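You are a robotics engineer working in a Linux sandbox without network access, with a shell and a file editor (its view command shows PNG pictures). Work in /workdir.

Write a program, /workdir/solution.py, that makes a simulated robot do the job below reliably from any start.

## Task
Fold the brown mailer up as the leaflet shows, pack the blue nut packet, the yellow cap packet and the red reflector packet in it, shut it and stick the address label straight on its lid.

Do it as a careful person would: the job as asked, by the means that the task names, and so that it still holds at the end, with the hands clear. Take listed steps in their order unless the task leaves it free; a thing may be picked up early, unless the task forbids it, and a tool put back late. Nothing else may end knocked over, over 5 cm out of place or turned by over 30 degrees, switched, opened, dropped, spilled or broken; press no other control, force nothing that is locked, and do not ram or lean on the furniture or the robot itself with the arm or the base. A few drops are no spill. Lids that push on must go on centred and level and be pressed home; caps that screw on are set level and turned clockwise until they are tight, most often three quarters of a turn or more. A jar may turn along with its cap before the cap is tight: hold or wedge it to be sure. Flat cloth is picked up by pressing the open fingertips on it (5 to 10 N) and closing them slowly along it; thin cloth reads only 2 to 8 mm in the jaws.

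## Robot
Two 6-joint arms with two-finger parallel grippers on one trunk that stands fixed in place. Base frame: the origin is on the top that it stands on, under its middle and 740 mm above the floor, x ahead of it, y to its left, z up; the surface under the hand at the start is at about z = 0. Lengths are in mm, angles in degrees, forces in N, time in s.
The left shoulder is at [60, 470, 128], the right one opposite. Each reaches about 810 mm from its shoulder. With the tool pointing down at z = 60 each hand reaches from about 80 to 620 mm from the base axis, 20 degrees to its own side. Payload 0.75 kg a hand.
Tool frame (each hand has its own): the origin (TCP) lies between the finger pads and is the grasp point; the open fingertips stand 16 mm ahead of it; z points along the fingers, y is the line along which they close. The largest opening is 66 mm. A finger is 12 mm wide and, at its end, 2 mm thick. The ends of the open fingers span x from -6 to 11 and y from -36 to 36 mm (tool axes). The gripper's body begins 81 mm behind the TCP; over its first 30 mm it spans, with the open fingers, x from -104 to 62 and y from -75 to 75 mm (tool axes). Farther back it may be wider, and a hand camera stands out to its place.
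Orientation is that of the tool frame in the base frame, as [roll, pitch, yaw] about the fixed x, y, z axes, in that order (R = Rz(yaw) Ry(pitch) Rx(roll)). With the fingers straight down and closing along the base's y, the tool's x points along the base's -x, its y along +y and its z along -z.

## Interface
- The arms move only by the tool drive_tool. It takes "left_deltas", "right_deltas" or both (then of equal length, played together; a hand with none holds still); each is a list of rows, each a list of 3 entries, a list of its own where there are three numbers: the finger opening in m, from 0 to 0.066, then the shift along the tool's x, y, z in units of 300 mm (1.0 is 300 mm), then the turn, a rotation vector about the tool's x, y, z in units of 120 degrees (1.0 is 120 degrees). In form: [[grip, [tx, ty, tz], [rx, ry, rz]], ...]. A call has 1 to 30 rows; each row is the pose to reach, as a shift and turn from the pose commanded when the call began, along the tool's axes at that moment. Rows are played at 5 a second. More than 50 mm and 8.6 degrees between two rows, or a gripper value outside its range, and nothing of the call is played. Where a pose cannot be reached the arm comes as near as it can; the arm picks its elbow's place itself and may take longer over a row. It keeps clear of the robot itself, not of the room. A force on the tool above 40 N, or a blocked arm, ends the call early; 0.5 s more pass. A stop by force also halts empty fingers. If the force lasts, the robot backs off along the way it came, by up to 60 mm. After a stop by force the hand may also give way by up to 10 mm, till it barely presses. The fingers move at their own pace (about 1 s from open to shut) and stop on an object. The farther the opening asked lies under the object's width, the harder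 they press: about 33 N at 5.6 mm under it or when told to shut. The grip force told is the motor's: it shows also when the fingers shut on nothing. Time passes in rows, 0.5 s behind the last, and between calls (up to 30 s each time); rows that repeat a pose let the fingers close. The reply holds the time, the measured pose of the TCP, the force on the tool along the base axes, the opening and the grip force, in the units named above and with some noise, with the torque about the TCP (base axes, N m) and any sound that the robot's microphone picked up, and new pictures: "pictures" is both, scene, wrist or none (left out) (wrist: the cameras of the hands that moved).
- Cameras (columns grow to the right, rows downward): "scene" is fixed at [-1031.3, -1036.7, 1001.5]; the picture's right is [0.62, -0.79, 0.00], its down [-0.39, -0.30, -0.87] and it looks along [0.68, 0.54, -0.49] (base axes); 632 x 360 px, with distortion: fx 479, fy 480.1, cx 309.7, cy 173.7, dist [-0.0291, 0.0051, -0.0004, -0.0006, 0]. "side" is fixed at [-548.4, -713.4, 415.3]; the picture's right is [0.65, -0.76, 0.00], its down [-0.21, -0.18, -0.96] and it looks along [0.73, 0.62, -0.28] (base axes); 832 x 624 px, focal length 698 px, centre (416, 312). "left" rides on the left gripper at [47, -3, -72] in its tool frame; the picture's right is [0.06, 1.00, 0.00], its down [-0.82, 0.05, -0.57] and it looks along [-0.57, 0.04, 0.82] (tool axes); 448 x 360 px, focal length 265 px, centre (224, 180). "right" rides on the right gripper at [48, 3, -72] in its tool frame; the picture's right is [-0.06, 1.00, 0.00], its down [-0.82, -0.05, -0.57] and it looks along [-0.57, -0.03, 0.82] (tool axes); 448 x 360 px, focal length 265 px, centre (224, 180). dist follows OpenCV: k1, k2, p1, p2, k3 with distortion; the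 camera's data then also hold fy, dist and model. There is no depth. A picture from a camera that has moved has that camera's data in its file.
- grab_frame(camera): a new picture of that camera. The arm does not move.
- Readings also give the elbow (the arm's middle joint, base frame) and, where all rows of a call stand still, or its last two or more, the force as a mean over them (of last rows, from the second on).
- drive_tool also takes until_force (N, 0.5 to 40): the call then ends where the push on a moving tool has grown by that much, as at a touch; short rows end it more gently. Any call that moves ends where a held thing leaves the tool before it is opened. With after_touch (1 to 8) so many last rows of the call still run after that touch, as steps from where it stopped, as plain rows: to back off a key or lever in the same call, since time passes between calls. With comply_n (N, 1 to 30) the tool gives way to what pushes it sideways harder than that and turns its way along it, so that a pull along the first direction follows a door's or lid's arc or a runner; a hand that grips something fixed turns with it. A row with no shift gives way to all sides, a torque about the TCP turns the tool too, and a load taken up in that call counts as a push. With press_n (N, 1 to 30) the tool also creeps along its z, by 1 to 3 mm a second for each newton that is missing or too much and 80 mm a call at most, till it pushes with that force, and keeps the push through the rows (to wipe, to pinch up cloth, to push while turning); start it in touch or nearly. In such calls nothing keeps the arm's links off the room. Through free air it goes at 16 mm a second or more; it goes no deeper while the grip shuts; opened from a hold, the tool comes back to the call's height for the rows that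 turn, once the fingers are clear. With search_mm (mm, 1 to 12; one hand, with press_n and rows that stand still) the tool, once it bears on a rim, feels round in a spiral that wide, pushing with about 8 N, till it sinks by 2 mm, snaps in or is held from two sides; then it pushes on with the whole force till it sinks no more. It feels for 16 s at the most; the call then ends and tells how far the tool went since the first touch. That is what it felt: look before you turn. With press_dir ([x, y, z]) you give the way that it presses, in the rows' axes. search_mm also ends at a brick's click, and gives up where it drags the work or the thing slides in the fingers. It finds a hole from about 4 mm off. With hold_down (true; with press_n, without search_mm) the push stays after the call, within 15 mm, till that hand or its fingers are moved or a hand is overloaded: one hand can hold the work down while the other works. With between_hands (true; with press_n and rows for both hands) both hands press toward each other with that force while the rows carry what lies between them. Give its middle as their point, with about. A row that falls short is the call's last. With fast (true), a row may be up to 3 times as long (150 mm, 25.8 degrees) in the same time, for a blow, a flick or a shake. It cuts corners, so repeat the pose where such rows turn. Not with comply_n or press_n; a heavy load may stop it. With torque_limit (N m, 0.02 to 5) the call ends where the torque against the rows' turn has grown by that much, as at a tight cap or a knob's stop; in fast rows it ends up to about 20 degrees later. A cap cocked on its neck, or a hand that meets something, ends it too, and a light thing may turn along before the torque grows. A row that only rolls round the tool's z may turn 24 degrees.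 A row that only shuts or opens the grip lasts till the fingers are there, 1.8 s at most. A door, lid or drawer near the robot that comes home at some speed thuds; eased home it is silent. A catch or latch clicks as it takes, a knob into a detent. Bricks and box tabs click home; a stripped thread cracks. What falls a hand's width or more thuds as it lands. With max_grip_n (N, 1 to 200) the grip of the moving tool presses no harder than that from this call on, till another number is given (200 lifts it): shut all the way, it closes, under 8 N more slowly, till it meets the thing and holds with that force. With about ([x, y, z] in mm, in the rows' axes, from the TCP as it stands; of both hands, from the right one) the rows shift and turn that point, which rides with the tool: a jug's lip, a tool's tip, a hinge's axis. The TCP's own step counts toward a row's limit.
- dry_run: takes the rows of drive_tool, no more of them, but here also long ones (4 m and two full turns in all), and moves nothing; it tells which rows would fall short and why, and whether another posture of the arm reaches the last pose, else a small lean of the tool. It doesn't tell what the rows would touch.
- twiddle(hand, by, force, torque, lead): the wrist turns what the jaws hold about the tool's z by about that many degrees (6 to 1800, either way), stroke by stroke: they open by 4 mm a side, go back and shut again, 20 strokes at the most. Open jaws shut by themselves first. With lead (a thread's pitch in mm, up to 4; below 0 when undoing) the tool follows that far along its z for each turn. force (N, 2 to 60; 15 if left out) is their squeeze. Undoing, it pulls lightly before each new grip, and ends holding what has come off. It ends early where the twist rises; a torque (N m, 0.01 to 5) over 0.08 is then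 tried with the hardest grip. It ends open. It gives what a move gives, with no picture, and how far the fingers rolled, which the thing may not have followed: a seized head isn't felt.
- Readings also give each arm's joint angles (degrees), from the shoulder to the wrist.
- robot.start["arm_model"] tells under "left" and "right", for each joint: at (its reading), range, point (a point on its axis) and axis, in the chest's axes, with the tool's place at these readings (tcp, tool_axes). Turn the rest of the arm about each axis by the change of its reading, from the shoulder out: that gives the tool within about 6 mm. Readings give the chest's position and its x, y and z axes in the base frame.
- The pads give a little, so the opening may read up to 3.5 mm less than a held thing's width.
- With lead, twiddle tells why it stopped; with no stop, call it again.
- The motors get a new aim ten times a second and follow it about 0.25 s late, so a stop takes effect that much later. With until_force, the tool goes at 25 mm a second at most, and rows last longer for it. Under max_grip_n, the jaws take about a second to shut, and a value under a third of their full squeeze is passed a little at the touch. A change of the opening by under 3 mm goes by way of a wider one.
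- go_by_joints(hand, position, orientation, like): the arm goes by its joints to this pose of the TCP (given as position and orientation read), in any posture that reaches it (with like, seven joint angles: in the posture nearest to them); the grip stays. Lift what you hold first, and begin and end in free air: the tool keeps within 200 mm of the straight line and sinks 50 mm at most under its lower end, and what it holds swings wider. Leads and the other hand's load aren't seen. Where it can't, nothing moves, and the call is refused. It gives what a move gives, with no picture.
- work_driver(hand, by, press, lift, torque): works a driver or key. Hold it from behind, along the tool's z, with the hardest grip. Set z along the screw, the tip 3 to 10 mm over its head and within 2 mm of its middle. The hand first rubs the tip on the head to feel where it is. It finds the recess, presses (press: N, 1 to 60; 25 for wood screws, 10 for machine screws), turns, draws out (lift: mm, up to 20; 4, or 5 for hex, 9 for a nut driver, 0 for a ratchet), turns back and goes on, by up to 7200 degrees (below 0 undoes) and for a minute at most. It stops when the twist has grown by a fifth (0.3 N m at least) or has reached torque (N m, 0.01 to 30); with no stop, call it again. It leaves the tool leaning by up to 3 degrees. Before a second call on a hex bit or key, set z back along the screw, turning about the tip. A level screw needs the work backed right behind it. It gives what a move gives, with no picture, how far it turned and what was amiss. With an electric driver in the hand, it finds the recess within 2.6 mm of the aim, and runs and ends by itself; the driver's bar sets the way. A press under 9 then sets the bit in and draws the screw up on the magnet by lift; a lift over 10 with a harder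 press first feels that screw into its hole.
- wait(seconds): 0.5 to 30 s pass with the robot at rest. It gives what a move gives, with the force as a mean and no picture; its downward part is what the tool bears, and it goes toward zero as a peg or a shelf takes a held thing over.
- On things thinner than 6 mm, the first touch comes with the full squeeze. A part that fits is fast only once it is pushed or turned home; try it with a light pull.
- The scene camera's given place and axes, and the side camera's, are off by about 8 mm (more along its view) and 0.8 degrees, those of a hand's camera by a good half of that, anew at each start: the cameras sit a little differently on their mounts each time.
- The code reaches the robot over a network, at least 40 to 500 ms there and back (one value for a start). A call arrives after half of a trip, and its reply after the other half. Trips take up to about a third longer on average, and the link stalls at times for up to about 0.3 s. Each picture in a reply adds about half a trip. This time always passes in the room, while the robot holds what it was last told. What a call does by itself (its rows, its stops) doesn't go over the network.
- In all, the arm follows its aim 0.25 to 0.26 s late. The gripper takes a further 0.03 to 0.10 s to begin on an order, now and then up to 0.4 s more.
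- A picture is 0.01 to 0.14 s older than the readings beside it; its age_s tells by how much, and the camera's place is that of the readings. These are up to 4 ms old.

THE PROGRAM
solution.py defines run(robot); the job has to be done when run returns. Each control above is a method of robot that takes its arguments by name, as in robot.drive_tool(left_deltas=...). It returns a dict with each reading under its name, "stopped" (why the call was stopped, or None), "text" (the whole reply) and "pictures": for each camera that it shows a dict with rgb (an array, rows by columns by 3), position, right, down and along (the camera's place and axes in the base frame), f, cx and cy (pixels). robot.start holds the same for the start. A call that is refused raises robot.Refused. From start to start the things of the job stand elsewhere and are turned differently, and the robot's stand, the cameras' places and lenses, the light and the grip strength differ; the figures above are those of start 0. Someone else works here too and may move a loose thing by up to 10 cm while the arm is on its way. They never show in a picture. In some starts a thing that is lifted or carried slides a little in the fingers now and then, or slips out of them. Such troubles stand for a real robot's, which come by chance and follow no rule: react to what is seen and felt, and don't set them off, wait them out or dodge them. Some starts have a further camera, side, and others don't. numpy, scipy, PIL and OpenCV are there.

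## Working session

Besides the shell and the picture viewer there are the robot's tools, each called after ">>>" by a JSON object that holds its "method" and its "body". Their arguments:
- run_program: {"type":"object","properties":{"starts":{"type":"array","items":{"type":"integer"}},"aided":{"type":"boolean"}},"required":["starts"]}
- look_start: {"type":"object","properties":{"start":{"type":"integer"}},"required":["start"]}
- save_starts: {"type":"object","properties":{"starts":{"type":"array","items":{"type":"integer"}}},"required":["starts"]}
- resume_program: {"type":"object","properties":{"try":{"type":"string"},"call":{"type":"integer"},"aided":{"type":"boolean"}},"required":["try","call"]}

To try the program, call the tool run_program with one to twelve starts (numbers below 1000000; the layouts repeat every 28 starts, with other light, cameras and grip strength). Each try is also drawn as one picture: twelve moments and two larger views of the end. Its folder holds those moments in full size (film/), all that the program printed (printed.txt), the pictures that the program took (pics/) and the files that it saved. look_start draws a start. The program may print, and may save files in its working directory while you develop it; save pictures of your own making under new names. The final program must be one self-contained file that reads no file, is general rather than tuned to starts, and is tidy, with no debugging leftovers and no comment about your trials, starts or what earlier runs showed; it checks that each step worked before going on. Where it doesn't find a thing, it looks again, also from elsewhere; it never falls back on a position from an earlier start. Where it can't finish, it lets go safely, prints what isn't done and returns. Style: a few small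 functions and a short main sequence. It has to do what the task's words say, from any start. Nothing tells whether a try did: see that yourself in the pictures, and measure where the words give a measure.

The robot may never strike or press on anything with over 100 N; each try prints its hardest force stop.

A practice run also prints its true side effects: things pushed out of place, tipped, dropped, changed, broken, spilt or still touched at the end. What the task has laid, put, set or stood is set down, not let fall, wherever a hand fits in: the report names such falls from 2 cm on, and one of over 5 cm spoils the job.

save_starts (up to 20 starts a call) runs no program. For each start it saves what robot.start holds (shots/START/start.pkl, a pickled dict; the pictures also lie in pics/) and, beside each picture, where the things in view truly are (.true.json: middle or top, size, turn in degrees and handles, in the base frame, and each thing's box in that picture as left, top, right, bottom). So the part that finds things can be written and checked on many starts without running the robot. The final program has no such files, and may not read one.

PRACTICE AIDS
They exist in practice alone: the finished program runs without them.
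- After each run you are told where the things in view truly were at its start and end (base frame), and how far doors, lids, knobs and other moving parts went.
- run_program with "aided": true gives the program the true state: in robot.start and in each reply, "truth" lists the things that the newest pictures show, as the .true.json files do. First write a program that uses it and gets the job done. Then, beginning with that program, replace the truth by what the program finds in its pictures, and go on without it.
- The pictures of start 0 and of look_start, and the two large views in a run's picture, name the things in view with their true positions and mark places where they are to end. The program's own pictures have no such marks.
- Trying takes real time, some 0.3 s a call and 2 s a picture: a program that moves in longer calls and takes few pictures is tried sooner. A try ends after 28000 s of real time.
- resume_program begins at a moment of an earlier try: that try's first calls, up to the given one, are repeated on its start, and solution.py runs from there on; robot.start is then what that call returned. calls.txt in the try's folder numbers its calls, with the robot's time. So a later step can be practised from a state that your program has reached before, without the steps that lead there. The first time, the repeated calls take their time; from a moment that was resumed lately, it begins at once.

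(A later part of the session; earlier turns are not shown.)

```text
truly, at the end (base frame, mm): brown mailer middle [273.0, 58.0, 2.0], turned -94.0 degrees; blue nut packet middle [259.0, 2.0, 11.0], turned 173.0 degrees; brown mailer inside top [277.0, 58.0, 3.0], turned -94.0 degrees; yellow cap packet middle [266.0, 116.0, 11.0], turned 175.0 degrees; red reflector packet middle [280.0, 58.0, 11.0], turned -5.0 degrees; address label middle [271.0, 39.0, 60.0], turned -95.0 degrees; brown mailer left wall top middle [281.0, 153.0, 61.0], turned to 81.1 degrees (shut 90.0, open 0.0); brown mailer right wall top middle [266.0, -37.0, 61.0], turned to 79.9 degrees (shut 90.0, open 0.0); label feeder middle [272.0, -209.0, 49.0], turned -92.0 degrees; brown mailer left front ear middle [247.0, 156.0, 32.0], turned to 89.5 degrees (shut 90.0, open 0.0); brown mailer left lid wing middle [282.0, 145.0, 37.0], turned to 89.0 degrees (shut 90.0, open 0.0); brown mailer left outer wall middle [281.0, 156.0, 31.0], turned to 89.6 degrees (shut 90.0, open 0.0); brown mailer left inner wall middle [280.0, 149.0, 33.0], turned to 98.1 degrees (shut 90.0, open 0.0); brown mailer left back ear middle [312.0, 151.0, 30.0], turned to 89.5 degrees (shut 90.0, open 0.0); brown mailer right front ear middle [232.0, -34.0, 32.0], turned to 89.5 degrees (shut 90.0, open 0.0); brown mailer right lid wing middle [268.0, -29.0, 37.0], turned to 89.0 degrees (shut 90.0, open 0.0)
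truly, parts that move: brown mailer right lid wing turns from 90 (shut) to 0 (open) degrees: 0 at the start, -0.6 to 165.2 on the way, 89 at the end; brown mailer tuck flap turns from 90 (shut) to 0 (open) degrees: -0 at the start, -0 to 123.7 on the way, 86.3 at the end; brown mailer lid turns from 90 (shut) to 0 (open) degrees: -0 at the start, -0.1 to 92.9 on the way, 92.9 at the end; brown mailer right back ear turns from 90 (shut) to 0 (open) degrees: 0 at the start, -4.5 to 163.8 on the way, 89.5 at the end; brown mailer back wall turns from 90 (shut) to 0 (open) degrees: -0 at the start, -0 to 90.2 on the way, 89.5 at the end; brown mailer left lid wing turns from 90 (shut) to 0 (open) degrees: 0 at the start, -0.4 to 167.8 on the way, 89 at the end; brown mailer right outer wall turns from 90 (shut) to 0 (open) degrees: -0 at the start, -5.5 to 90.4 on the way, 89.6 at the end; brown mailer left back ear turns from 90 (shut) to 0 (open) degrees: 0 at the start, -1.1 to 171.3 on the way, 89.5 at the end
FAULT 1 yellow cap packet -15
done 14 ['label'] cpu 33

start 130: the program ran to its end; ended at 994 s after 446 calls; force stops 0; side effects: none; picture: runs/057_start130/film.png
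truly, at the start (base frame, mm): brown mailer middle [95.0, 166.0, 2.0], turned -77.0 degrees; blue nut packet middle [6.0, -112.0, 20.0], turned -3.0 degrees; brown mailer inside top [99.0, 167.0, 3.0], turned -77.0 degrees; yellow cap packet middle [9.0, -192.0, 20.0], turned 1.0 degrees; red reflector packet middle [105.0, -155.0, 20.0], turned -89.0 degrees; address label middle [202.0, -157.0, 87.0], turned -91.0 degrees; brown mailer right lid wing middle [287.0, 100.0, 2.0], turned to 0.0 degrees (shut 90.0, open 0.0); mailer leaflet middle [530.0, 142.0, 133.0], turned -108.0 degrees; brown mailer tuck flap middle [340.0, 224.0, 2.0], turned to -0.0 degrees (shut 90.0, open 0.0); brown mailer lid middle [261.0, 205.0, 2.0], turned to -0.0 degrees (shut 90.0, open 0.0); brown mailer right back ear middle [205.0, 69.0, 2.0], turned to 0.0 degrees (shut 90.0, open 0.0); label feeder middle [245.0, -158.0, 49.0], turned -91.0 degrees; brown mailer back wall middle [179.0, 186.0, 2.0], turned to -0.0 degrees (shut 90.0, open 0.0); brown mailer right outer wall middle [124.0, 42.0, 2.0], turned to -0.0 degrees (shut 90.0, open 0.0); brown mailer right wall top middle [132.0, 10.0, 2.0], turned to 0.0 degrees (shut 90.0, open 0.0); brown mailer left lid wing middle [237.0, 311.0, 2.0], turned to 0.0 degrees (shut 90.0, open 0.0)
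truly, at the end (base frame, mm): brown mailer middle [274.0, 38.0, 2.0], turned -97.0 degrees; blue nut packet middle [272.0, -24.0, 11.0], turned 176.0 degrees; brown mailer inside top [278.0, 38.0, 3.0], turned -97.0 degrees; yellow cap packet middle [283.0, 89.0, 11.0], turned 173.0 degrees; red reflector packet middle [276.0, 36.0, 11.0], turned -7.0 degrees; address label middle [274.0, 19.0, 60.0], turned -97.0 degrees; brown mailer left wall top middle [285.0, 133.0, 61.0], turned to 82.7 degrees (shut 90.0, open 0.0); label feeder middle [246.0, -158.0, 49.0], turned -91.0 degrees; brown mailer right wall top middle [263.0, -56.0, 61.0], turned to 80.5 degrees (shut 90.0, open 0.0); brown mailer left front ear middle [251.0, 137.0, 32.0], turned to 89.5 degrees (shut 90.0, open 0.0); brown mailer left lid wing middle [286.0, 125.0, 37.0], turned to 89.0 degrees (shut 90.0, open 0.0); brown mailer left outer wall middle [285.0, 136.0, 31.0], turned to 89.6 degrees (shut 90.0, open 0.0); brown mailer left inner wall middle [285.0, 129.0, 32.0], turned to 96.6 degrees (shut 90.0, open 0.0); brown mailer left back ear middle [316.0, 129.0, 30.0], turned to 89.5 degrees (shut 90.0, open 0.0); brown mailer right lid wing middle [266.0, -49.0, 37.0], turned to 89.0 degrees (shut 90.0, open 0.0); brown mailer right outer wall middle [263.0, -59.0, 31.0], turned to 89.6 degrees (shut 90.0, open 0.0)
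truly, parts that move: brown mailer right lid wing turns from 90 (shut) to 0 (open) degrees: 0 at the start, -1 to 163.9 on the way, 89 at the end; brown mailer tuck flap turns from 90 (shut) to 0 (open) degrees: -0 at the start, -0 to 116.7 on the way, 86.5 at the end; brown mailer lid turns from 90 (shut) to 0 (open) degrees: -0 at the start, -0.1 to 92.7 on the way, 92.7 at the end; brown mailer right back ear turns from 90 (shut) to 0 (open) degrees: 0 at the start, -4 to 161.8 on the way, 89.5 at the end; brown mailer back wall turns from 90 (shut) to 0 (open) degrees: -0 at the start, -0 to 91.3 on the way, 89.7 at the end; brown mailer right outer wall turns from 90 (shut) to 0 (open) degrees: -0 at the start, -2.3 to 90.4 on the way, 89.6 at the end; brown mailer right wall top turns from 90 (shut) to 0 (open) degrees: 0 at the start, -1.2 to 92 on the way, 80.5 at the end; brown mailer left lid wing turns from 90 (shut) to 0 (open) degrees: 0 at the start, -0.3 to 163.5 on the way, 89 at the end
done 14 ['label'] cpu 35

start 131: the program ran to its end; ended at 1093 s after 465 calls; force stops 0; side effects: none; picture: runs/057_start131/film.png
truly, at the start (base frame, mm): brown mailer middle [121.0, 184.0, 2.0], turned -118.0 degrees; blue nut packet middle [27.0, -123.0, 20.0], turned -12.0 degrees; brown mailer inside top [125.0, 182.0, 3.0], turned -118.0 degrees; yellow cap packet middle [18.0, -202.0, 20.0], turned -8.0 degrees; red reflector packet middle [119.0, -179.0, 20.0], turned -98.0 degrees; address label middle [215.0, -196.0, 87.0], turned -100.0 degrees; brown mailer lid middle [272.0, 104.0, 2.0], turned to -0.0 degrees (shut 90.0, open 0.0); brown mailer tuck flap middle [343.0, 66.0, 2.0], turned to -0.0 degrees (shut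 90.0, open 0.0); brown mailer back wall middle [198.0, 143.0, 2.0], turned to -0.0 degrees (shut 90.0, open 0.0); brown mailer right lid wing middle [222.0, 7.0, 2.0], turned to 0.0 degrees (shut 90.0, open 0.0); label feeder middle [258.0, -203.0, 49.0], turned -100.0 degrees; brown mailer left lid wing middle [324.0, 199.0, 2.0], turned to 0.0 degrees (shut 90.0, open 0.0); brown mailer right back ear middle [140.0, 38.0, 2.0], turned to 0.0 degrees (shut 90.0, open 0.0); brown mailer left back ear middle [252.0, 250.0, 2.0], turned to 0.0 degrees (shut 90.0, open 0.0); mailer leaflet middle [533.0, 189.0, 133.0], turned -76.0 degrees; brown mailer right outer wall middle [61.0, 71.0, 2.0], turned to -0.0 degrees (shut 90.0, open 0.0)
truly, at the end (base frame, mm): brown mailer middle [276.0, 55.0, 2.0], turned -95.0 degrees; blue nut packet middle [275.0, -5.0, 11.0], turned 177.0 degrees; brown mailer inside top [280.0, 55.0, 3.0], turned -95.0 degrees; yellow cap packet middle [269.0, 106.0, 11.0], turned 173.0 degrees; red reflector packet middle [280.0, 51.0, 11.0], turned -4.0 degrees; address label middle [276.0, 38.0, 60.0], turned -95.0 degrees; brown mailer left wall top middle [284.0, 150.0, 61.0], turned to 85.3 degrees (shut 90.0, open 0.0); label feeder middle [258.0, -203.0, 49.0], turned -100.0 degrees; brown mailer right wall top middle [268.0, -40.0, 61.0], turned to 80.6 degrees (shut 90.0, open 0.0); brown mailer left front ear middle [250.0, 153.0, 32.0], turned to 89.5 degrees (shut 90.0, open 0.0); brown mailer left lid wing middle [284.0, 142.0, 37.0], turned to 89.0 degrees (shut 90.0, open 0.0); brown mailer left outer wall middle [285.0, 154.0, 31.0], turned to 89.5 degrees (shut 90.0, open 0.0); brown mailer left inner wall middle [284.0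, 146.0, 32.0], turned to 94.0 degrees (shut 90.0, open 0.0); brown mailer left back ear middle [315.0, 147.0, 29.0], turned to 89.5 degrees (shut 90.0, open 0.0); brown mailer right front ear middle [234.0, -37.0, 32.0], turned to 89.5 degrees (shut 90.0, open 0.0); brown mailer right lid wing middle [270.0, -32.0, 37.0], turned to 89.0 degrees (shut 90.0, open 0.0)
truly, parts that move: brown mailer lid turns from 90 (shut) to 0 (open) degrees: -0 at the start, -0.1 to 91.4 on the way, 91.4 at the end; brown mailer tuck flap turns from 90 (shut) to 0 (open) degrees: -0 at the start, -0 to 125.7 on the way, 88 at the end; brown mailer back wall turns from 90 (shut) to 0 (open) degrees: -0 at the start, -0 to 91 on the way, 91 at the end; brown mailer right lid wing turns from 90 (shut) to 0 (open) degrees: 0 at the start, -1 to 162.3 on the way, 89 at the end; brown mailer left lid wing turns from 90 (shut) to 0 (open) degrees: 0 at the start, 0 to 168.5 on the way, 89 at the end; brown mailer right back ear turns from 90 (shut) to 0 (open) degrees: 0 at the start, -4.8 to 160.5 on the way, 89.5 at the end; brown mailer left back ear turns from 90 (shut) to 0 (open) degrees: 0 at the start, -1 to 172 on the way, 89.5 at the end; brown mailer right outer wall turns from 90 (shut) to 0 (open) degrees: -0 at the start, -5.9 to 90.4 on the way, 89.6 at the end
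FAULT 1 yellow cap packet -15
red packet: stopped in row 2 (right hand): the held thing left the tool; the commanded pose is now the measured one
done 14 ['label'] cpu 37

start 132: the program ran to its end; ended at 1037 s after 434 calls; force stops 0; side effects: none; picture: runs/057_start132/film.png
truly, at the start (base frame, mm): brown mailer middle [43.0, 206.0, 2.0], turned -78.0 degrees; blue nut packet middle [41.0, -117.0, 20.0], turned -13.0 degrees; brown mailer inside top [47.0, 207.0, 3.0], turned -78.0 degrees; yellow cap packet middle [32.0, -197.0, 20.0], turned -9.0 degrees; red reflector packet middle [133.0, -175.0, 20.0], turned -99.0 degrees; address label middle [229.0, -193.0, 87.0], turned -101.0 degrees; label feeder middle [271.0, -201.0, 49.0], turned -101.0 degrees; mailer leaflet middle [509.0, 157.0, 133.0], turned -91.0 degrees; brown mailer right lid wing middle [233.0, 135.0, 2.0], turned to 0.0 degrees (shut 90.0, open 0.0); spares board middle [162.0, -180.0, 6.0], turned -101.0 degrees; brown mailer tuck flap middle [289.0, 258.0, 2.0], turned to -0.0 degrees (shut 90.0, open 0.0); brown mailer right back ear middle [151.0, 107.0, 2.0], turned to 0.0 degrees (shut 90.0, open 0.0); brown mailer lid middle [210.0, 242.0, 2.0], turned to -0.0 degrees (shut 90.0, open 0.0); brown mailer back wall middle [128.0, 224.0, 2.0], turned to -0.0 degrees (shut 90.0, open 0.0); brown mailer right inner wall middle [83.0, 17.0, 2.0], turned to 0.0 degrees (shut 90.0, open 0.0); brown mailer right wall top middle [77.0, 49.0, 2.0], turned to 0.0 degrees (shut 90.0, open 0.0)
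truly, at the end (base frame, mm): brown mailer middle [270.0, 36.0, 2.0], turned -97.0 degrees; blue nut packet middle [271.0, -22.0, 11.0], turned 178.0 degrees; brown mailer inside top [274.0, 36.0, 3.0], turned -97.0 degrees; yellow cap packet middle [283.0, 92.0, 11.0], turned 171.0 degrees; red reflector packet middle [275.0, 37.0, 11.0], turned -7.0 degrees; address label middle [269.0, 19.0, 60.0], turned -98.0 degrees; brown mailer left wall top middle [281.0, 131.0, 61.0], turned to 82.2 degrees (shut 90.0, open 0.0); label feeder middle [271.0, -201.0, 49.0], turned -101.0 degrees; brown mailer right wall top middle [259.0, -58.0, 61.0], turned to 83.6 degrees (shut 90.0, open 0.0); brown mailer left lid wing middle [282.0, 123.0, 37.0], turned to 89.0 degrees (shut 90.0, open 0.0); brown mailer left front ear middle [248.0, 135.0, 31.0], turned to 89.5 degrees (shut 90.0, open 0.0); brown mailer left outer wall middle [282.0, 134.0, 31.0], turned to 89.6 degrees (shut 90.0, open 0.0); brown mailer left inner wall middle [281.0, 127.0, 32.0], turned to 97.1 degrees (shut 90.0, open 0.0); brown mailer left back ear middle [313.0, 127.0, 30.0], turned to 89.5 degrees (shut 90.0, open 0.0); brown mailer lid middle [271.0, 36.0, 58.0], turned to 92.4 degrees (shut 90.0, open 0.0); brown mailer right lid wing middle [261.0, -50.0, 37.0], turned to 89.0 degrees (shut 90.0, open 0.0)
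truly, parts that move: brown mailer right lid wing turns from 90 (shut) to 0 (open) degrees: 0 at the start, 0 to 165.3 on the way, 89 at the end; brown mailer tuck flap turns from 90 (shut) to 0 (open) degrees: -0 at the start, -0 to 113.7 on the way, 87 at the end; brown mailer right back ear turns from 90 (shut) to 0 (open) degrees: 0 at the start, -4.8 to 161.4 on the way, 89.5 at the end; brown mailer lid turns from 90 (shut) to 0 (open) degrees: -0 at the start, -0.1 to 92.4 on the way, 92.4 at the end; brown mailer back wall turns from 90 (shut) to 0 (open) degrees: -0 at the start, -0 to 90.7 on the way, 90 at the end; brown mailer right inner wall turns from 90 (shut) to 0 (open) degrees: 0 at the start, 0 to 111.8 on the way, 95.7 at the end; brown mailer right wall top turns from 90 (shut) to 0 (open) degrees: 0 at the start, -1.1 to 97.7 on the way, 83.6 at the end; brown mailer left lid wing turns from 90 (shut) to 0 (open) degrees: 0 at the start, -1 to 166.2 on the way, 89 at the end
done 14 ['label'] cpu 31

start 133: the program ran to its end; ended at 956 s after 448 calls; force stops 0; side effects: none; picture: runs/057_start133/film.png
truly, at the start (base frame, mm): brown mailer middle [106.0, 168.0, 2.0], turned -86.0 degrees; blue nut packet middle [36.0, -116.0, 20.0], turned -3.0 degrees; brown mailer inside top [110.0, 168.0, 3.0], turned -86.0 degrees; yellow cap packet middle [40.0, -196.0, 20.0], turned 1.0 degrees; red reflector packet middle [135.0, -157.0, 20.0], turned -89.0 degrees; address label middle [233.0, -159.0, 87.0], turned -91.0 degrees; label feeder middle [276.0, -159.0, 49.0], turned -91.0 degrees; brown mailer right lid wing middle [285.0, 72.0, 2.0], turned to 0.0 degrees (shut 90.0, open 0.0); brown mailer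 right back ear middle [199.0, 55.0, 2.0], turned to 0.0 degrees (shut 90.0, open 0.0); brown mailer lid middle [276.0, 181.0, 2.0], turned to -0.0 degrees (shut 90.0, open 0.0); brown mailer back wall middle [192.0, 174.0, 2.0], turned to -0.0 degrees (shut 90.0, open 0.0); brown mailer tuck flap middle [356.0, 187.0, 2.0], turned to -0.0 degrees (shut 90.0, open 0.0); brown mailer right outer wall middle [115.0, 40.0, 2.0], turned to -0.0 degrees (shut 90.0, open 0.0); brown mailer right wall top middle [118.0, 7.0, 2.0], turned to 0.0 degrees (shut 90.0, open 0.0); brown mailer right inner wall middle [120.0, -25.0, 2.0], turned to 0.0 degrees (shut 90.0, open 0.0); spares board middle [165.0, -158.0, 6.0], turned -91.0 degrees
truly, at the end (base frame, mm): brown mailer middle [212.0, 58.0, 2.0], turned -96.0 degrees; blue nut packet middle [225.0, -2.0, 11.0], turned 174.0 degrees; brown mailer inside top [216.0, 58.0, 3.0], turned -96.0 degrees; yellow cap packet middle [218.0, 113.0, 11.0], turned 173.0 degrees; red reflector packet middle [217.0, 57.0, 11.0], turned -6.0 degrees; address label middle [233.0, -159.0, 87.0], turned -91.0 degrees; brown mailer right lid wing middle [202.0, -29.0, 78.0], turned to 87.9 degrees (shut 90.0, open 0.0); brown mailer left lid wing middle [221.0, 146.0, 78.0], turned to 87.9 degrees (shut 90.0, open 0.0); brown mailer right wall top middle [202.0, -36.0, 61.0], turned to 87.3 degrees (shut 90.0, open 0.0); brown mailer left wall top middle [223.0, 153.0, 61.0], turned to 80.0 degrees (shut 90.0, open 0.0); label feeder middle [276.0, -159.0, 49.0], turned -91.0 degrees; brown mailer tuck flap middle [163.0, 64.0, 111.0], turned to 78.1 degrees (shut 90.0, open 0.0); brown mailer lid middle [225.0, 57.0, 94.0], turned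 to 52.0 degrees (shut 90.0, open 0.0); brown mailer right outer wall middle [201.0, -40.0, 31.0], turned to 89.5 degrees (shut 90.0, open 0.0); brown mailer right inner wall middle [202.0, -33.0, 32.0], turned to 92.0 degrees (shut 90.0, open 0.0); brown mailer right back ear middle [233.0, -40.0, 30.0], turned to 89.5 degrees (shut 90.0, open 0.0)
truly, parts that move: brown mailer right lid wing turns from 90 (shut) to 0 (open) degrees: 0 at the start, 0 to 161.9 on the way, 87.9 at the end; brown mailer right back ear turns from 90 (shut) to 0 (open) degrees: 0 at the start, -4.5 to 161.1 on the way, 89.5 at the end; brown mailer lid turns from 90 (shut) to 0 (open) degrees: -0 at the start, -2.4 to 84.2 on the way, 52 at the end; brown mailer back wall turns from 90 (shut) to 0 (open) degrees: -0 at the start, -0.1 to 90.8 on the way, 89.9 at the end; brown mailer tuck flap turns from 90 (shut) to 0 (open) degrees: -0 at the start, -0 to 134.8 on the way, 78.1 at the end; brown mailer right outer wall turns from 90 (shut) to 0 (open) degrees: -0 at the start, -6.2 to 90.4 on the way, 89.5 at the end; brown mailer right wall top turns from 90 (shut) to 0 (open) degrees: 0 at the start, -1.1 to 89.9 on the way, 87.3 at the end; brown mailer right inner wall turns from 90 (shut) to 0 (open) degrees: 0 at the start, 0 to 118.5 on the way, 92 at the end
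FAULT 0 blue nut packet 22
FAULT 0 yellow cap packet -22
FAILED lid
done 12 ['tuck flap'] cpu 35

start 134: the program ran to its end; ended at 1060 s after 434 calls; force stops 0; side effects: none; picture: runs/057_start134/film.png
truly, at the start (base frame, mm): brown mailer middle [107.0, 211.0, 2.0], turned -106.0 degrees; blue nut packet middle [41.0, -157.0, 20.0], turned -3.0 degrees; brown mailer inside top [111.0, 210.0, 3.0], turned -106.0 degrees; yellow cap packet middle [44.0, -238.0, 20.0], turned 1.0 degrees; red reflector packet middle [140.0, -199.0, 20.0], turned -89.0 degrees; address label middle [238.0, -201.0, 87.0], turned -91.0 degrees; label feeder middle [281.0, -202.0, 49.0], turned -91.0 degrees; brown mailer tuck flap middle [349.0, 143.0, 2.0], turned to -0.0 degrees (shut 90.0, open 0.0); brown mailer right lid wing middle [243.0, 60.0, 2.0], turned to 0.0 degrees (shut 90.0, open 0.0); brown mailer lid middle [271.0, 165.0, 2.0], turned to -0.0 degrees (shut 90.0, open 0.0); mailer leaflet middle [522.0, 177.0, 133.0], turned -75.0 degrees; brown mailer right back ear middle [156.0, 73.0, 2.0], turned to 0.0 degrees (shut 90.0, open 0.0); brown mailer back wall middle [190.0, 188.0, 2.0], turned to -0.0 degrees (shut 90.0, open 0.0); spares board middle [170.0, -200.0, 6.0], turned -91.0 degrees; brown mailer left lid wing middle [301.0, 269.0, 2.0], turned to 0.0 degrees (shut 90.0, open 0.0); brown mailer left back ear middle [221.0, 304.0, 2.0], turned to 0.0 degrees (shut 90.0, open 0.0)
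truly, at the end (base frame, mm): brown mailer middle [269.0, 59.0, 2.0], turned -93.0 degrees; blue nut packet middle [258.0, 0.0, 11.0], turned 178.0 degrees; brown mailer inside top [273.0, 59.0, 3.0], turned -93.0 degrees; yellow cap packet middle [277.0, 110.0, 11.0], turned 175.0 degrees; red reflector packet middle [274.0, 56.0, 11.0], turned -3.0 degrees; address label middle [267.0, 39.0, 60.0], turned -94.0 degrees; brown mailer left wall top middle [274.0, 154.0, 61.0], turned to 81.9 degrees (shut 90.0, open 0.0); brown mailer right wall top middle [263.0, -36.0, 61.0], turned to 83.2 degrees (shut 90.0, open 0.0); label feeder middle [281.0, -202.0, 49.0], turned -91.0 degrees; brown mailer left front ear middle [240.0, 156.0, 32.0], turned to 89.5 degrees (shut 90.0, open 0.0); brown mailer left lid wing middle [276.0, 146.0, 37.0], turned to 89.0 degrees (shut 90.0, open 0.0); brown mailer left outer wall middle [274.0, 157.0, 31.0], turned to 89.6 degrees (shut 90.0, open 0.0); brown mailer left inner wall middle [274.0, 150.0, 33.0], turned to 97.4 degrees (shut 90.0, open 0.0); brown mailer right front ear middle [229.0, -34.0, 32.0], turned to 89.5 degrees (shut 90.0, open 0.0); brown mailer right lid wing middle [266.0, -28.0, 37.0], turned to 89.0 degrees (shut 90.0, open 0.0); brown mailer right outer wall middle [263.0, -39.0, 31.0], turned to 89.5 degrees (shut 90.0, open 0.0)
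truly, parts that move: brown mailer tuck flap turns from 90 (shut) to 0 (open) degrees: -0 at the start, -0 to 118.4 on the way, 85.8 at the end; brown mailer right lid wing turns from 90 (shut) to 0 (open) degrees: 0 at the start, -0.5 to 165 on the way, 89 at the end; brown mailer lid turns from 90 (shut) to 0 (open) degrees: -0 at the start, -0.4 to 93.4 on the way, 93.4 at the end; brown mailer right back ear turns from 90 (shut) to 0 (open) degrees: 0 at the start, -4.5 to 164.3 on the way, 89.5 at the end; brown mailer back wall turns from 90 (shut) to 0 (open) degrees: -0 at the start, -0 to 90.3 on the way, 89 at the end; brown mailer left lid wing turns from 90 (shut) to 0 (open) degrees: 0 at the start, -0.2 to 163.6 on the way, 89 at the end; brown mailer left back ear turns from 90 (shut) to 0 (open) degrees: 0 at the start, -1.2 to 170.2 on the way, 89.5 at the end; brown mailer left wall top turns from 90 (shut) to 0 (open) degrees: 0 at the start, 0 to 96 on the way, 81.9 at the end
done 14 ['label'] cpu 32

start 135: the program ran to its end; ended at 1134 s after 494 calls; force stops 0; side effects: none; picture: runs/057_start135/film.png
truly, at the start (base frame, mm): brown mailer middle [64.0, 218.0, 2.0], turned -106.0 degrees; blue nut packet middle [18.0, -168.0, 20.0], turned -5.0 degrees; brown mailer inside top [68.0, 217.0, 3.0], turned -106.0 degrees; yellow cap packet middle [19.0, -249.0, 20.0], turned -1.0 degrees; red reflector packet middle [115.0, -213.0, 20.0], turned -91.0 degrees; address label middle [213.0, -218.0, 87.0], turned -93.0 degrees; brown mailer right lid wing middle [198.0, 66.0, 2.0], turned to 0.0 degrees (shut 90.0, open 0.0); brown mailer tuck flap middle [305.0, 147.0, 2.0], turned to -0.0 degrees (shut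 90.0, open 0.0); label feeder middle [256.0, -220.0, 49.0], turned -93.0 degrees; brown mailer lid middle [228.0, 170.0, 2.0], turned to -0.0 degrees (shut 90.0, open 0.0); brown mailer right back ear middle [112.0, 79.0, 2.0], turned to 0.0 degrees (shut 90.0, open 0.0); mailer leaflet middle [519.0, 156.0, 133.0], turned -91.0 degrees; brown mailer back wall middle [147.0, 194.0, 2.0], turned to -0.0 degrees (shut 90.0, open 0.0); spares board middle [145.0, -215.0, 6.0], turned -93.0 degrees; brown mailer left lid wing middle [259.0, 274.0, 2.0], turned to 0.0 degrees (shut 90.0, open 0.0); brown mailer right outer wall middle [28.0, 95.0, 2.0], turned to -0.0 degrees (shut 90.0, open 0.0)
truly, at the end (base frame, mm): brown mailer middle [277.0, 25.0, 2.0], turned -97.0 degrees; blue nut packet middle [276.0, -32.0, 11.0], turned 175.0 degrees; brown mailer inside top [281.0, 25.0, 3.0], turned -97.0 degrees; yellow cap packet middle [291.0, 81.0, 11.0], turned 173.0 degrees; red reflector packet middle [283.0, 27.0, 11.0], turned -6.0 degrees; address label middle [278.0, 7.0, 60.0], turned -97.0 degrees; brown mailer right wall top middle [265.0, -69.0, 61.0], turned to 79.7 degrees (shut 90.0, open 0.0); brown mailer left wall top middle [290.0, 120.0, 61.0], turned to 79.6 degrees (shut 90.0, open 0.0); label feeder middle [256.0, -220.0, 49.0], turned -93.0 degrees; brown mailer right lid wing middle [268.0, -62.0, 37.0], turned to 89.0 degrees (shut 90.0, open 0.0); brown mailer right front ear middle [231.0, -65.0, 32.0], turned to 89.5 degrees (shut 90.0, open 0.0); brown mailer left front ear middle [256.0, 124.0, 32.0], turned to 89.5 degrees (shut 90.0, open 0.0); brown mailer right outer wall middle [265.0, -72.0, 31.0], turned to 89.6 degrees (shut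 90.0, open 0.0); brown mailer right inner wall middle [266.0, -65.0, 33.0], turned to 99.5 degrees (shut 90.0, open 0.0); brown mailer left lid wing middle [290.0, 112.0, 37.0], turned to 89.0 degrees (shut 90.0, open 0.0); brown mailer left outer wall middle [290.0, 123.0, 31.0], turned to 89.6 degrees (shut 90.0, open 0.0)
truly, parts that move: brown mailer right lid wing turns from 90 (shut) to 0 (open) degrees: 0 at the start, 0 to 166.5 on the way, 89 at the end; brown mailer tuck flap turns from 90 (shut) to 0 (open) degrees: -0 at the start, -0 to 131 on the way, 86.8 at the end; brown mailer lid turns from 90 (shut) to 0 (open) degrees: -0 at the start, -0.1 to 92.5 on the way, 92.5 at the end; brown mailer right back ear turns from 90 (shut) to 0 (open) degrees: 0 at the start, -4.8 to 162.2 on the way, 89.5 at the end; brown mailer back wall turns from 90 (shut) to 0 (open) degrees: -0 at the start, -0 to 90.4 on the way, 90 at the end; brown mailer left lid wing turns from 90 (shut) to 0 (open) degrees: 0 at the start, 0 to 169.6 on the way, 89 at the end; brown mailer right outer wall turns from 90 (shut) to 0 (open) degrees: -0 at the start, -7.1 to 90.4 on the way, 89.6 at the end; brown mailer left back ear turns from 90 (shut) to 0 (open) degrees: 0 at the start, -1.2 to 172 on the way, 89.5 at the end
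FAILED label
done 13 ['lid'] cpu 40
```

```bash
cd /workdir && cp -r dev dev_057; sed -n '/== lid/,$p' runs/057_start133/log.txt | cut -c1-230 | head -70
```

```text
== lid 400
401 travel:839<shut t=857 box=[228 57 -7]t0 R[87 -19 94] e[2 -1 -1] F[0 1 2] g=0.0 
402 shut:1392 t=858 box=[227 57 -7]t0 R[64 1 40] e[-1 -1 -5] F[4 6 -1] g=0.0 
403 travel:839<shut t=862 box=[227 57 -7]t0 L[-3 -1 200] e[0 -2 -1] F[0 0 2] g=44.1 
404 shut:1394 t=863 box=[227 57 -7]t0 L[-4 0 171] e[-1 -1 -1] F[0 -1 3] g=44.1 tuck=55
405 shut:1397 t=867 box=[226 57 -7]t0 L[-3 1 99] e[6 -1 1] F[-1 -2 4] g=44.4 R[65 0 44] e[-2 -2 -1] F[1 0 -1] g=0.0 lid=47 Rwing=88 tuck=127
406 shut:1398 t=869 box=[226 57 -7]t0 L[-9 1 76] e[5 -1 6] F[-4 2 12] g=44.9 lid=69 tuck=133
407 shut:1400 t=871 box=[226 57 -7]t0 L[-21 1 67] e[4 0 -0] F[2 -4 3] g=66.1 R[65 1 46] e[-1 -1 1] F[0 -2 -1] g=0.0 Lwing=89 lid=77 tuck=96
408 shut:1402 t=874 box=[225 58 -7]t0 L[-22 0 60] e[3 0 7] F[1 2 9] g=65.5 lid=84 tuck=93
409 shut:1403 t=875 box=[225 58 -7]t0 L[-22 0 60] e[4 0 7] F[1 2 23] g=65.2 
410 let_up:860<shut t=877 box=[223 58 -7]t0 L[-23 0 140] e[1 0 -3] F[0 0 -2] g=66.1 lid=50 tuck=73
411 shut:1406 t=879 box=[223 58 -7]t0 R[89 -20 163] e[0 -1 -2] F[2 1 -1] g=0.0 
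412 travel:839<watch<inspect t=882 box=[223 58 -7]t0 L[-9 181 262] e[2 0 -1] F[1 -2 1] g=66.1 
413 watch:881<inspect t=883 box=[223 58 -7]t0 L[-9 181 262] e[2 0 -1] F[1 -1 1] g=66.1 
414 travel:839<watch<inspect t=886 box=[223 58 -7]t0 R[10 -180 255] e[0 2 -2] F[2 3 2] g=0.0 
415 watch:881<inspect t=887 box=[223 58 -7]t0 R[10 -181 256] e[-1 2 -1] F[0 2 1] g=65.8 
416 LOOK inspect:889 lr ok 252/0.61 508/0.99 0.8s err=[3.9 0.4 0.3] front=88(84) Lfrontear=85(90) Lwing=84(88) Louter=95(90) Ltop=83(80) Rwing=83(88) Rtop=83(87) Rinner=97(92)
417 travel:839<shut t=892 box=[223 58 -7]t0 R[86 -20 96] e[2 -2 1] F[1 0 0] g=0.0 
418 shut:1392 t=894 box=[222 58 -7]t0 R[64 0 43] e[-1 -1 -2] F[4 5 -1] g=0.0 
419 travel:839<shut t=897 box=[221 58 -7]t0 L[-32 0 149] e[-1 -1 -0] F[0 0 1] g=44.1 
420 shut:1394 t=898 box=[221 58 -7]t0 L[-32 1 121] e[-1 1 1] F[0 0 2] g=44.1 
421 shut:1397 t=900 box=[221 58 -7]t0 L[-11 0 98] e[-1 -1 2] F[-3 -1 4] g=44.7 R[64 0 43] e[-2 -1 -2] F[4 3 -2] g=0.0 lid=55 tuck=120
422 shut:1398 t=903 box=[220 58 -7]t0 L[-7 2 74] e[6 0 5] F[-2 2 10] g=45.5 lid=69 tuck=135
423 shut:1400 t=905 box=[219 58 -7]t0 L[-21 2 66] e[2 0 -1] F[2 -3 1] g=66.1 R[67 0 44] e[-1 -2 -1] F[0 0 -0] g=0.0 lid=77 tuck=96
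424 shut:1402 t=908 box=[219 58 -7]t0 L[-23 2 61] e[2 1 7] F[-2 6 16] g=65.8 lid=83 tuck=93
425 shut:1403 t=909 box=[219 58 -7]t0 L[-23 2 60] e[2 1 7] F[1 6 26] g=65.5 
426 let_up:860<shut t=911 box=[218 58 -7]t0 L[-27 2 139] e[-3 1 -4] F[0 0 -2] g=66.1 lid=51 tuck=77
427 shut:1406 t=912 box=[218 58 -7]t0 R[88 -18 163] e[-1 0 -2] F[0 2 -1] g=0.0 
428 travel:839<watch<inspect t=916 box=[218 58 -7]t0 L[-8 182 263] e[0 -1 -1] F[2 -1 2] g=66.1 
429 watch:881<inspect t=916 box=[218 58 -7]t0 L[-7 182 263] e[0 0 -1] F[1 -2 0] g=66.1 
430 travel:839<watch<inspect t=919 box=[218 58 -7]t0 R[15 -183 255] e[0 -2 -1] F[1 2 0] g=0.0 
431 watch:881<inspect t=921 box=[218 58 -7]t0 R[14 -183 256] e[-1 -2 -1] F[1 0 -1] g=66.1 
432 LOOK inspect:889 lr ok 279/0.64 531/0.99 1.3s err=[4.2 0.2 0.4] front=87(84) Lfrontear=85(90) Lwing=84(88) Louter=94(90) Ltop=83(80) Rwing=83(88) Rtop=83(87) Rinner=97(92)
433 travel:839<shut t=927 box=[218 58 -7]t0 R[85 -20 95] e[0 -1 -0] F[0 1 1] g=0.0 
434 shut:1392 t=928 box=[217 58 -7]t0 R[64 2 45] e[-1 1 -0] F[4 6 -1] g=0.0 
435 travel:839<shut t=932 box=[216 58 -7]t0 L[-34 1 146] e[-3 1 1] F[0 0 2] g=44.1 
436 shut:1394 t=933 box=[216 58 -7]t0 L[-33 0 114] e[-2 0 -0] F[0 0 1] g=44.1 
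437 shut:1397 t=934 box=[216 58 -7]t0 L[-11 0 94] e[-1 -1 1] F[-3 0 3] g=44.7 R[64 1 46] e[-2 0 1] F[3 1 -0] g=0.0 lid=58 tuck=123
438 shut:1398 t=937 box=[215 59 -7]t0 L[-6 2 72] e[7 1 2] F[-2 2 7] g=49.3 lid=70 tuck=134
439 shut:1400 t=939 box=[213 59 -7]t0 L[-18 1 67] e[4 0 0] F[2 -3 3] g=63.8 R[68 1 47] e[-1 1 2] F[-2 -2 -1] g=0.0 lid=76 tuck=102
440 shut:1402 t=942 box=[213 59 -7]t0 L[-21 0 59] e[2 0 6] F[-2 5 18] g=65.8 lid=84 tuck=93
441 shut:1403 t=943 box=[213 59 -7]t0 L[-21 0 59] e[2 0 6] F[1 4 24] g=65.8 
442 let_up:860<shut t=945 box=[212 58 -6]t0 L[-22 1 142] e[1 -1 -2] F[0 -1 -1] g=66.1 lid=52 tuck=78
443 shut:1406 t=947 box=[212 58 -6]t0 R[90 -19 165] e[0 1 -0] F[0 0 -2] g=0.0 
444 travel:839<watch<inspect t=950 box=[212 58 -6]t0 L[2 184 263] e[2 1 -0] F[1 -2 2] g=66.1 
445 watch:881<inspect t=951 box=[212 58 -6]t0 L[2 184 264] e[2 1 -0] F[2 -1 2] g=66.1 
446 travel:839<watch<inspect t=953 box=[212 58 -6]t0 R[16 -181 255] e[0 0 -1] F[1 3 2] g=0.0 
447 watch:881<inspect t=955 box=[212 58 -6]t0 R[15 -181 255] e[0 0 -1] F[1 1 -0] g=65.5 
448 LOOK inspect:889 lr ok 285/0.65 546/0.99 1.5s err=[4.2 0.7 -0.3] front=87(84) Lfrontear=85(90) Lwing=84(88) Louter=94(90) Ltop=83(80) Rwing=83(88) Rtop=83(87) Rinner=97(92)
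```

```bash
cd /workdir && sed -n '/== label/,$p' runs/057_start135/log.txt | grep -E "LOOK|FOLLOW|make_room|STOP" | cut -c1-230 | head -40
```

```text
412 travel:839<make_room<stick_label t=923 box=[230 52 -2]t0 L[-81 1 40] e[0 0 0] F[-1 0 2] g=0.0 
413 make_room:1580<stick_label t=926 box=[273 45 -7]t0 L[-66 -1 41] e[0 -1 1] F[-2 3 2] g=0.0 lid=67 tuck=98
414 make_room:1581<stick_label t=927 box=[273 45 -7]t0 L[-78 -1 88] e[0 -1 -2] F[0 0 -2] g=0.0 
416 watch:881<inspect<make_room t=933 box=[273 45 -7]t0 L[-45 184 271] e[1 0 -1] F[2 -1 2] g=65.9 
417 LOOK inspect:889<make_room<stick_label lr ok 393/0.83 393/0.83 1.3s err=[2.4 -0.4 -0.1] lid=89(67) tuck=86(98) Louter=93(90) Ltop=83(80) Rwing=84(88) Rtop=83(80)
419 FOLLOW follow:1792<spot<locate add 0.9852941176470589 [211.8 -220.4 89.9 -2.7 -0.0] err=[-1.2 -2.4 2.9 0.3] tilt 0
421 FOLLOW follow:1792<take_label<lay_label add 0.9705882352941176 [211.9 -220.5 88.7 -2.5 0.0] err=[-1.1 -2.5 1.7 0.5] tilt 0
428 LOOK lay_label:1589<stick_label l ok 220/0.84 267/1.00 1.1s err=[3.7 -0.7 0.2] lid=58(67) tuck=94(98) Ltop=83(80) Rwing=84(88) Rtop=83(80)
431 FOLLOW follow:1792<regrip<lay_label add 0.9264705882352942 [27.9 0.9 0.3 -1.1 -2.4] err=[2.1 -0.2 -1.8 0.2] tilt 36
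455 FOLLOW follow:1792<check_label<stick_label add 1.0 [1.6 -17.9 61.2 -0.5 0.0] err=[3.3 1.0 1.2 -0.4] tilt 2
460 LOOK inspect:889 lr ok 486/0.91 486/0.91 0.7s err=[2.9 -0.3 -0.3] lid=60(92) tuck=98(87) Ltop=83(80) Rwing=84(89) Rtop=83(80)
474 FOLLOW follow:1792<check_label<stick_label add 1.0 [0.4 -20.0 61.2 0.9 0.0] err=[3.3 0.9 1.2 -0.5] tilt 2
477 LOOK inspect:889 lr ok 532/0.92 532/0.92 0.8s err=[3.2 -0.3 -0.3] lid=60(92) tuck=98(87) Ltop=83(80) Rwing=84(89) Rtop=83(80)
491 FOLLOW follow:1792<check_label<stick_label add 1.0 [0.4 -20.7 61.2 0.9 0.0] err=[3.5 0.9 1.2 -0.6] tilt 2
494 LOOK inspect:889 lr ok 525/0.91 525/0.91 0.6s err=[3.8 -0.3 -0.4] lid=60(92) tuck=98(87) Ltop=83(80) Rwing=84(89) Rtop=83(80)
```

```bash
cd /workdir && for s in 124 125 126 127 128 129 130 131 132 134 135; do echo "-- $s $(grep -E 'LOOK' runs/057_start$s/log.txt | tail -1 | grep -oE ' front=[0-9()]+')"; sed -n '/== lid/,/== label/p' runs/057_start$s/log.txt | grep -E "shut:(1397|1398|1400|1402|1403)|let_up" | sed -E 's/t=[0-9]+ //; s/ R\[.*g=0.0//; s/box=[^]]*\]t[0-9]+ //' | cut -c10-90 | tail -5 ; done; grep -E "make_room" runs/057_start125/log.txt | cut -c1-170
```

```text
-- 124  front=89(85)
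1398 L[-22 -1 74] e[-1 -4 4] F[-5 2 7] g=44.6 lid=74 tuck=114
1400 L[-31 1 66] e[1 0 -1] F[2 -5 2] g=66.0 lid=79 tuck=96
1402 L[-32 1 55] e[2 0 1] F[1 0 4] g=66.0 lid=90 tuck=89
1403 L[-33 2 52] e[1 0 -2] F[1 -1 10] g=66.0 lid=93 tuck=87
p:860<shut L[-34 0 142] e[0 -1 -1] F[0 -1 -1] g=66.0 
-- 125 
1398 L[-3 1 75] e[4 -1 5] F[-2 1 8] g=44.0 lid=68 tuck=132
1400 L[-14 1 67] e[4 -1 0] F[2 -4 3] g=66.0 lid=72 tuck=99
1402 L[-16 1 59] e[2 0 5] F[-1 4 13] g=66.0 Lwing=89 lid=82 tuck=95
1403 L[-16 1 58] e[2 0 5] F[1 2 22] g=65.6 
p:860<shut L[-20 1 140] e[-1 -2 -3] F[0 -1 -1] g=65.6 
-- 126 
1398 L[-23 3 73] e[-1 -1 4] F[-4 0 8] g=45.0 lid=74 tuck=117
1400 L[-32 4 66] e[2 1 -1] F[3 -3 1] g=65.9 lid=79 tuck=95
1402 L[-33 5 54] e[2 2 0] F[1 0 4] g=65.9 lid=91 tuck=88
1403 L[-33 5 52] e[2 2 -2] F[1 -1 11] g=65.9 lid=93 tuck=86
p:860<shut L[-35 3 139] e[0 0 -4] F[0 0 -2] g=65.9 
-- 127  front=89(85)
1398 L[-28 -5 74] e[-2 -2 5] F[-5 3 9] g=44.6 lid=74 tuck=119
1400 L[-36 -4 68] e[2 -1 1] F[2 -5 3] g=65.9 lid=78 tuck=96
1402 L[-38 -3 55] e[1 0 2] F[0 -1 4] g=65.9 lid=90 tuck=89
1403 L[-38 -4 53] e[0 0 -1] F[1 -2 13] g=65.9 lid=93 tuck=87
p:860<shut L[-40 -6 142] e[-2 -2 -2] F[0 -1 -3] g=65.7 
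-- 128  front=89(86)
1398 L[-18 -3 73] e[0 -2 3] F[-4 0 7] g=45.1 lid=73 tuck=122
1400 L[-28 -2 66] e[2 0 -1] F[2 -3 3] g=65.9 Lwing=89 lid=78 tuck=96
1402 L[-31 -1 53] e[2 1 -0] F[0 1 5] g=65.9 lid=90 tuck=89
1403 L[-31 -1 51] e[1 1 -3] F[1 1 12] g=65.9 lid=93 tuck=87
p:860<shut L[-34 -3 141] e[-2 -1 -2] F[1 -1 -2] g=65.9 
-- 129  front=88(85)
1398 L[-16 -1 75] e[2 -1 5] F[-5 2 8] g=44.9 lid=72 tuck=124
1400 L[-26 -1 67] e[4 -1 0] F[2 -3 2] g=66.0 Lwing=89 lid=77 tuck=96
1402 L[-30 -1 54] e[2 0 1] F[1 0 4] g=66.0 lid=90 tuck=89
1403 L[-30 0 51] e[2 1 -2] F[2 0 9] g=66.0 lid=93 tuck=86
p:860<shut L[-31 -1 141] e[0 0 -2] F[0 0 -2] g=66.0 
-- 130  front=88(84)
1398 L[-26 -3 73] e[-2 0 3] F[-5 0 7] g=47.4 lid=74 tuck=117
1400 L[-34 -2 66] e[1 1 -1] F[2 -6 2] g=66.0 lid=79 tuck=95
1402 L[-34 -3 63] e[2 1 9] F[-2 5 21] g=65.8 lid=82
1403 L[-35 -4 63] e[2 1 9] F[-1 5 30] g=65.6 
p:860<shut L[-39 -3 139] e[-2 -1 -4] F[0 0 -1] g=66.0 
-- 131 
1398 L[-21 -4 73] e[3 0 3] F[-3 3 8] g=46.2 lid=71 tuck=126
1400 L[-31 -4 67] e[4 0 -0] F[2 -2 4] g=65.9 lid=75 tuck=98
1402 L[-34 -3 52] e[2 1 -1] F[1 0 5] g=65.9 lid=90 tuck=89
1403 L[-34 -3 51] e[2 1 -2] F[2 -1 12] g=65.9 
p:860<shut L[-36 -5 141] e[-1 -1 -2] F[0 -1 -2] g=65.9 
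-- 132 
1398 L[-26 0 75] e[-2 -3 5] F[-5 2 8] g=44.9 lid=73 tuck=114
1400 L[-34 3 67] e[2 -1 0] F[2 -6 3] g=66.0 Lwing=89 lid=77 Rwing=89 tuck=98
1402 L[-36 2 54] e[1 0 0] F[0 0 4] g=66.0 lid=90 tuck=89
1403 L[-36 3 52] e[0 0 -2] F[2 -2 10] g=66.0 lid=92 tuck=87
p:860<shut L[-40 3 143] e[-4 1 -1] F[-1 0 -1] g=66.0 
-- 134  front=89(85)
1398 L[-14 -3 73] e[-1 -1 3] F[-4 2 8] g=45.2 lid=74 tuck=118
1400 L[-22 -1 64] e[3 1 -2] F[1 -5 2] g=66.0 lid=80 Rwing=89 tuck=95
1402 L[-24 -1 53] e[2 1 -1] F[0 0 4] g=65.6 lid=92 tuck=87
1403 L[-24 -1 51] e[2 2 -3] F[1 -1 12] g=66.0 
p:860<shut L[-25 -2 140] e[0 0 -4] F[1 0 -2] g=65.6 
-- 135 
1398 L[-11 -1 76] e[6 0 6] F[-3 4 11] g=45.5 lid=68 tuck=131
1400 L[-24 -1 66] e[4 0 -1] F[2 -4 3] g=65.9 lid=77 tuck=96
1402 L[-24 1 60] e[3 0 7] F[0 6 19] g=65.8 lid=83 tuck=94
1403 L[-24 1 60] e[3 1 7] F[0 7 23] g=65.7 
p:860<shut L[-27 2 139] e[1 0 -4] F[0 -1 -2] g=65.9 
407 travel:839<make_room<stick_label t=993 box=[230 63 -4]t0 L[-72 2 41] e[0 0 1] F[0 0 2] g=0.0 
408 make_room:1580<stick_label t=996 box=[261 58 -7]t0 L[-55 0 41] e[-1 -2 1] F[-2 3 2] g=0.0 
409 make_room:1581<stick_label t=997 box=[262 58 -7]t0 L[-68 0 89] e[-2 -1 -1] F[0 -2 -2] g=0.0 
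411 watch:881<inspect<make_room t=1004 box=[262 58 -7]t0 L[-34 179 265] e[0 1 -0] F[2 -2 2] g=66.0 
412 LOOK inspect:889<make_room<stick_label lr ok 432/0.99 0.6s err=[12.4 -0.2 -0.5] lid=86(82) tuck=86(95) Rwing=84(89) Rinner=97(94)
```

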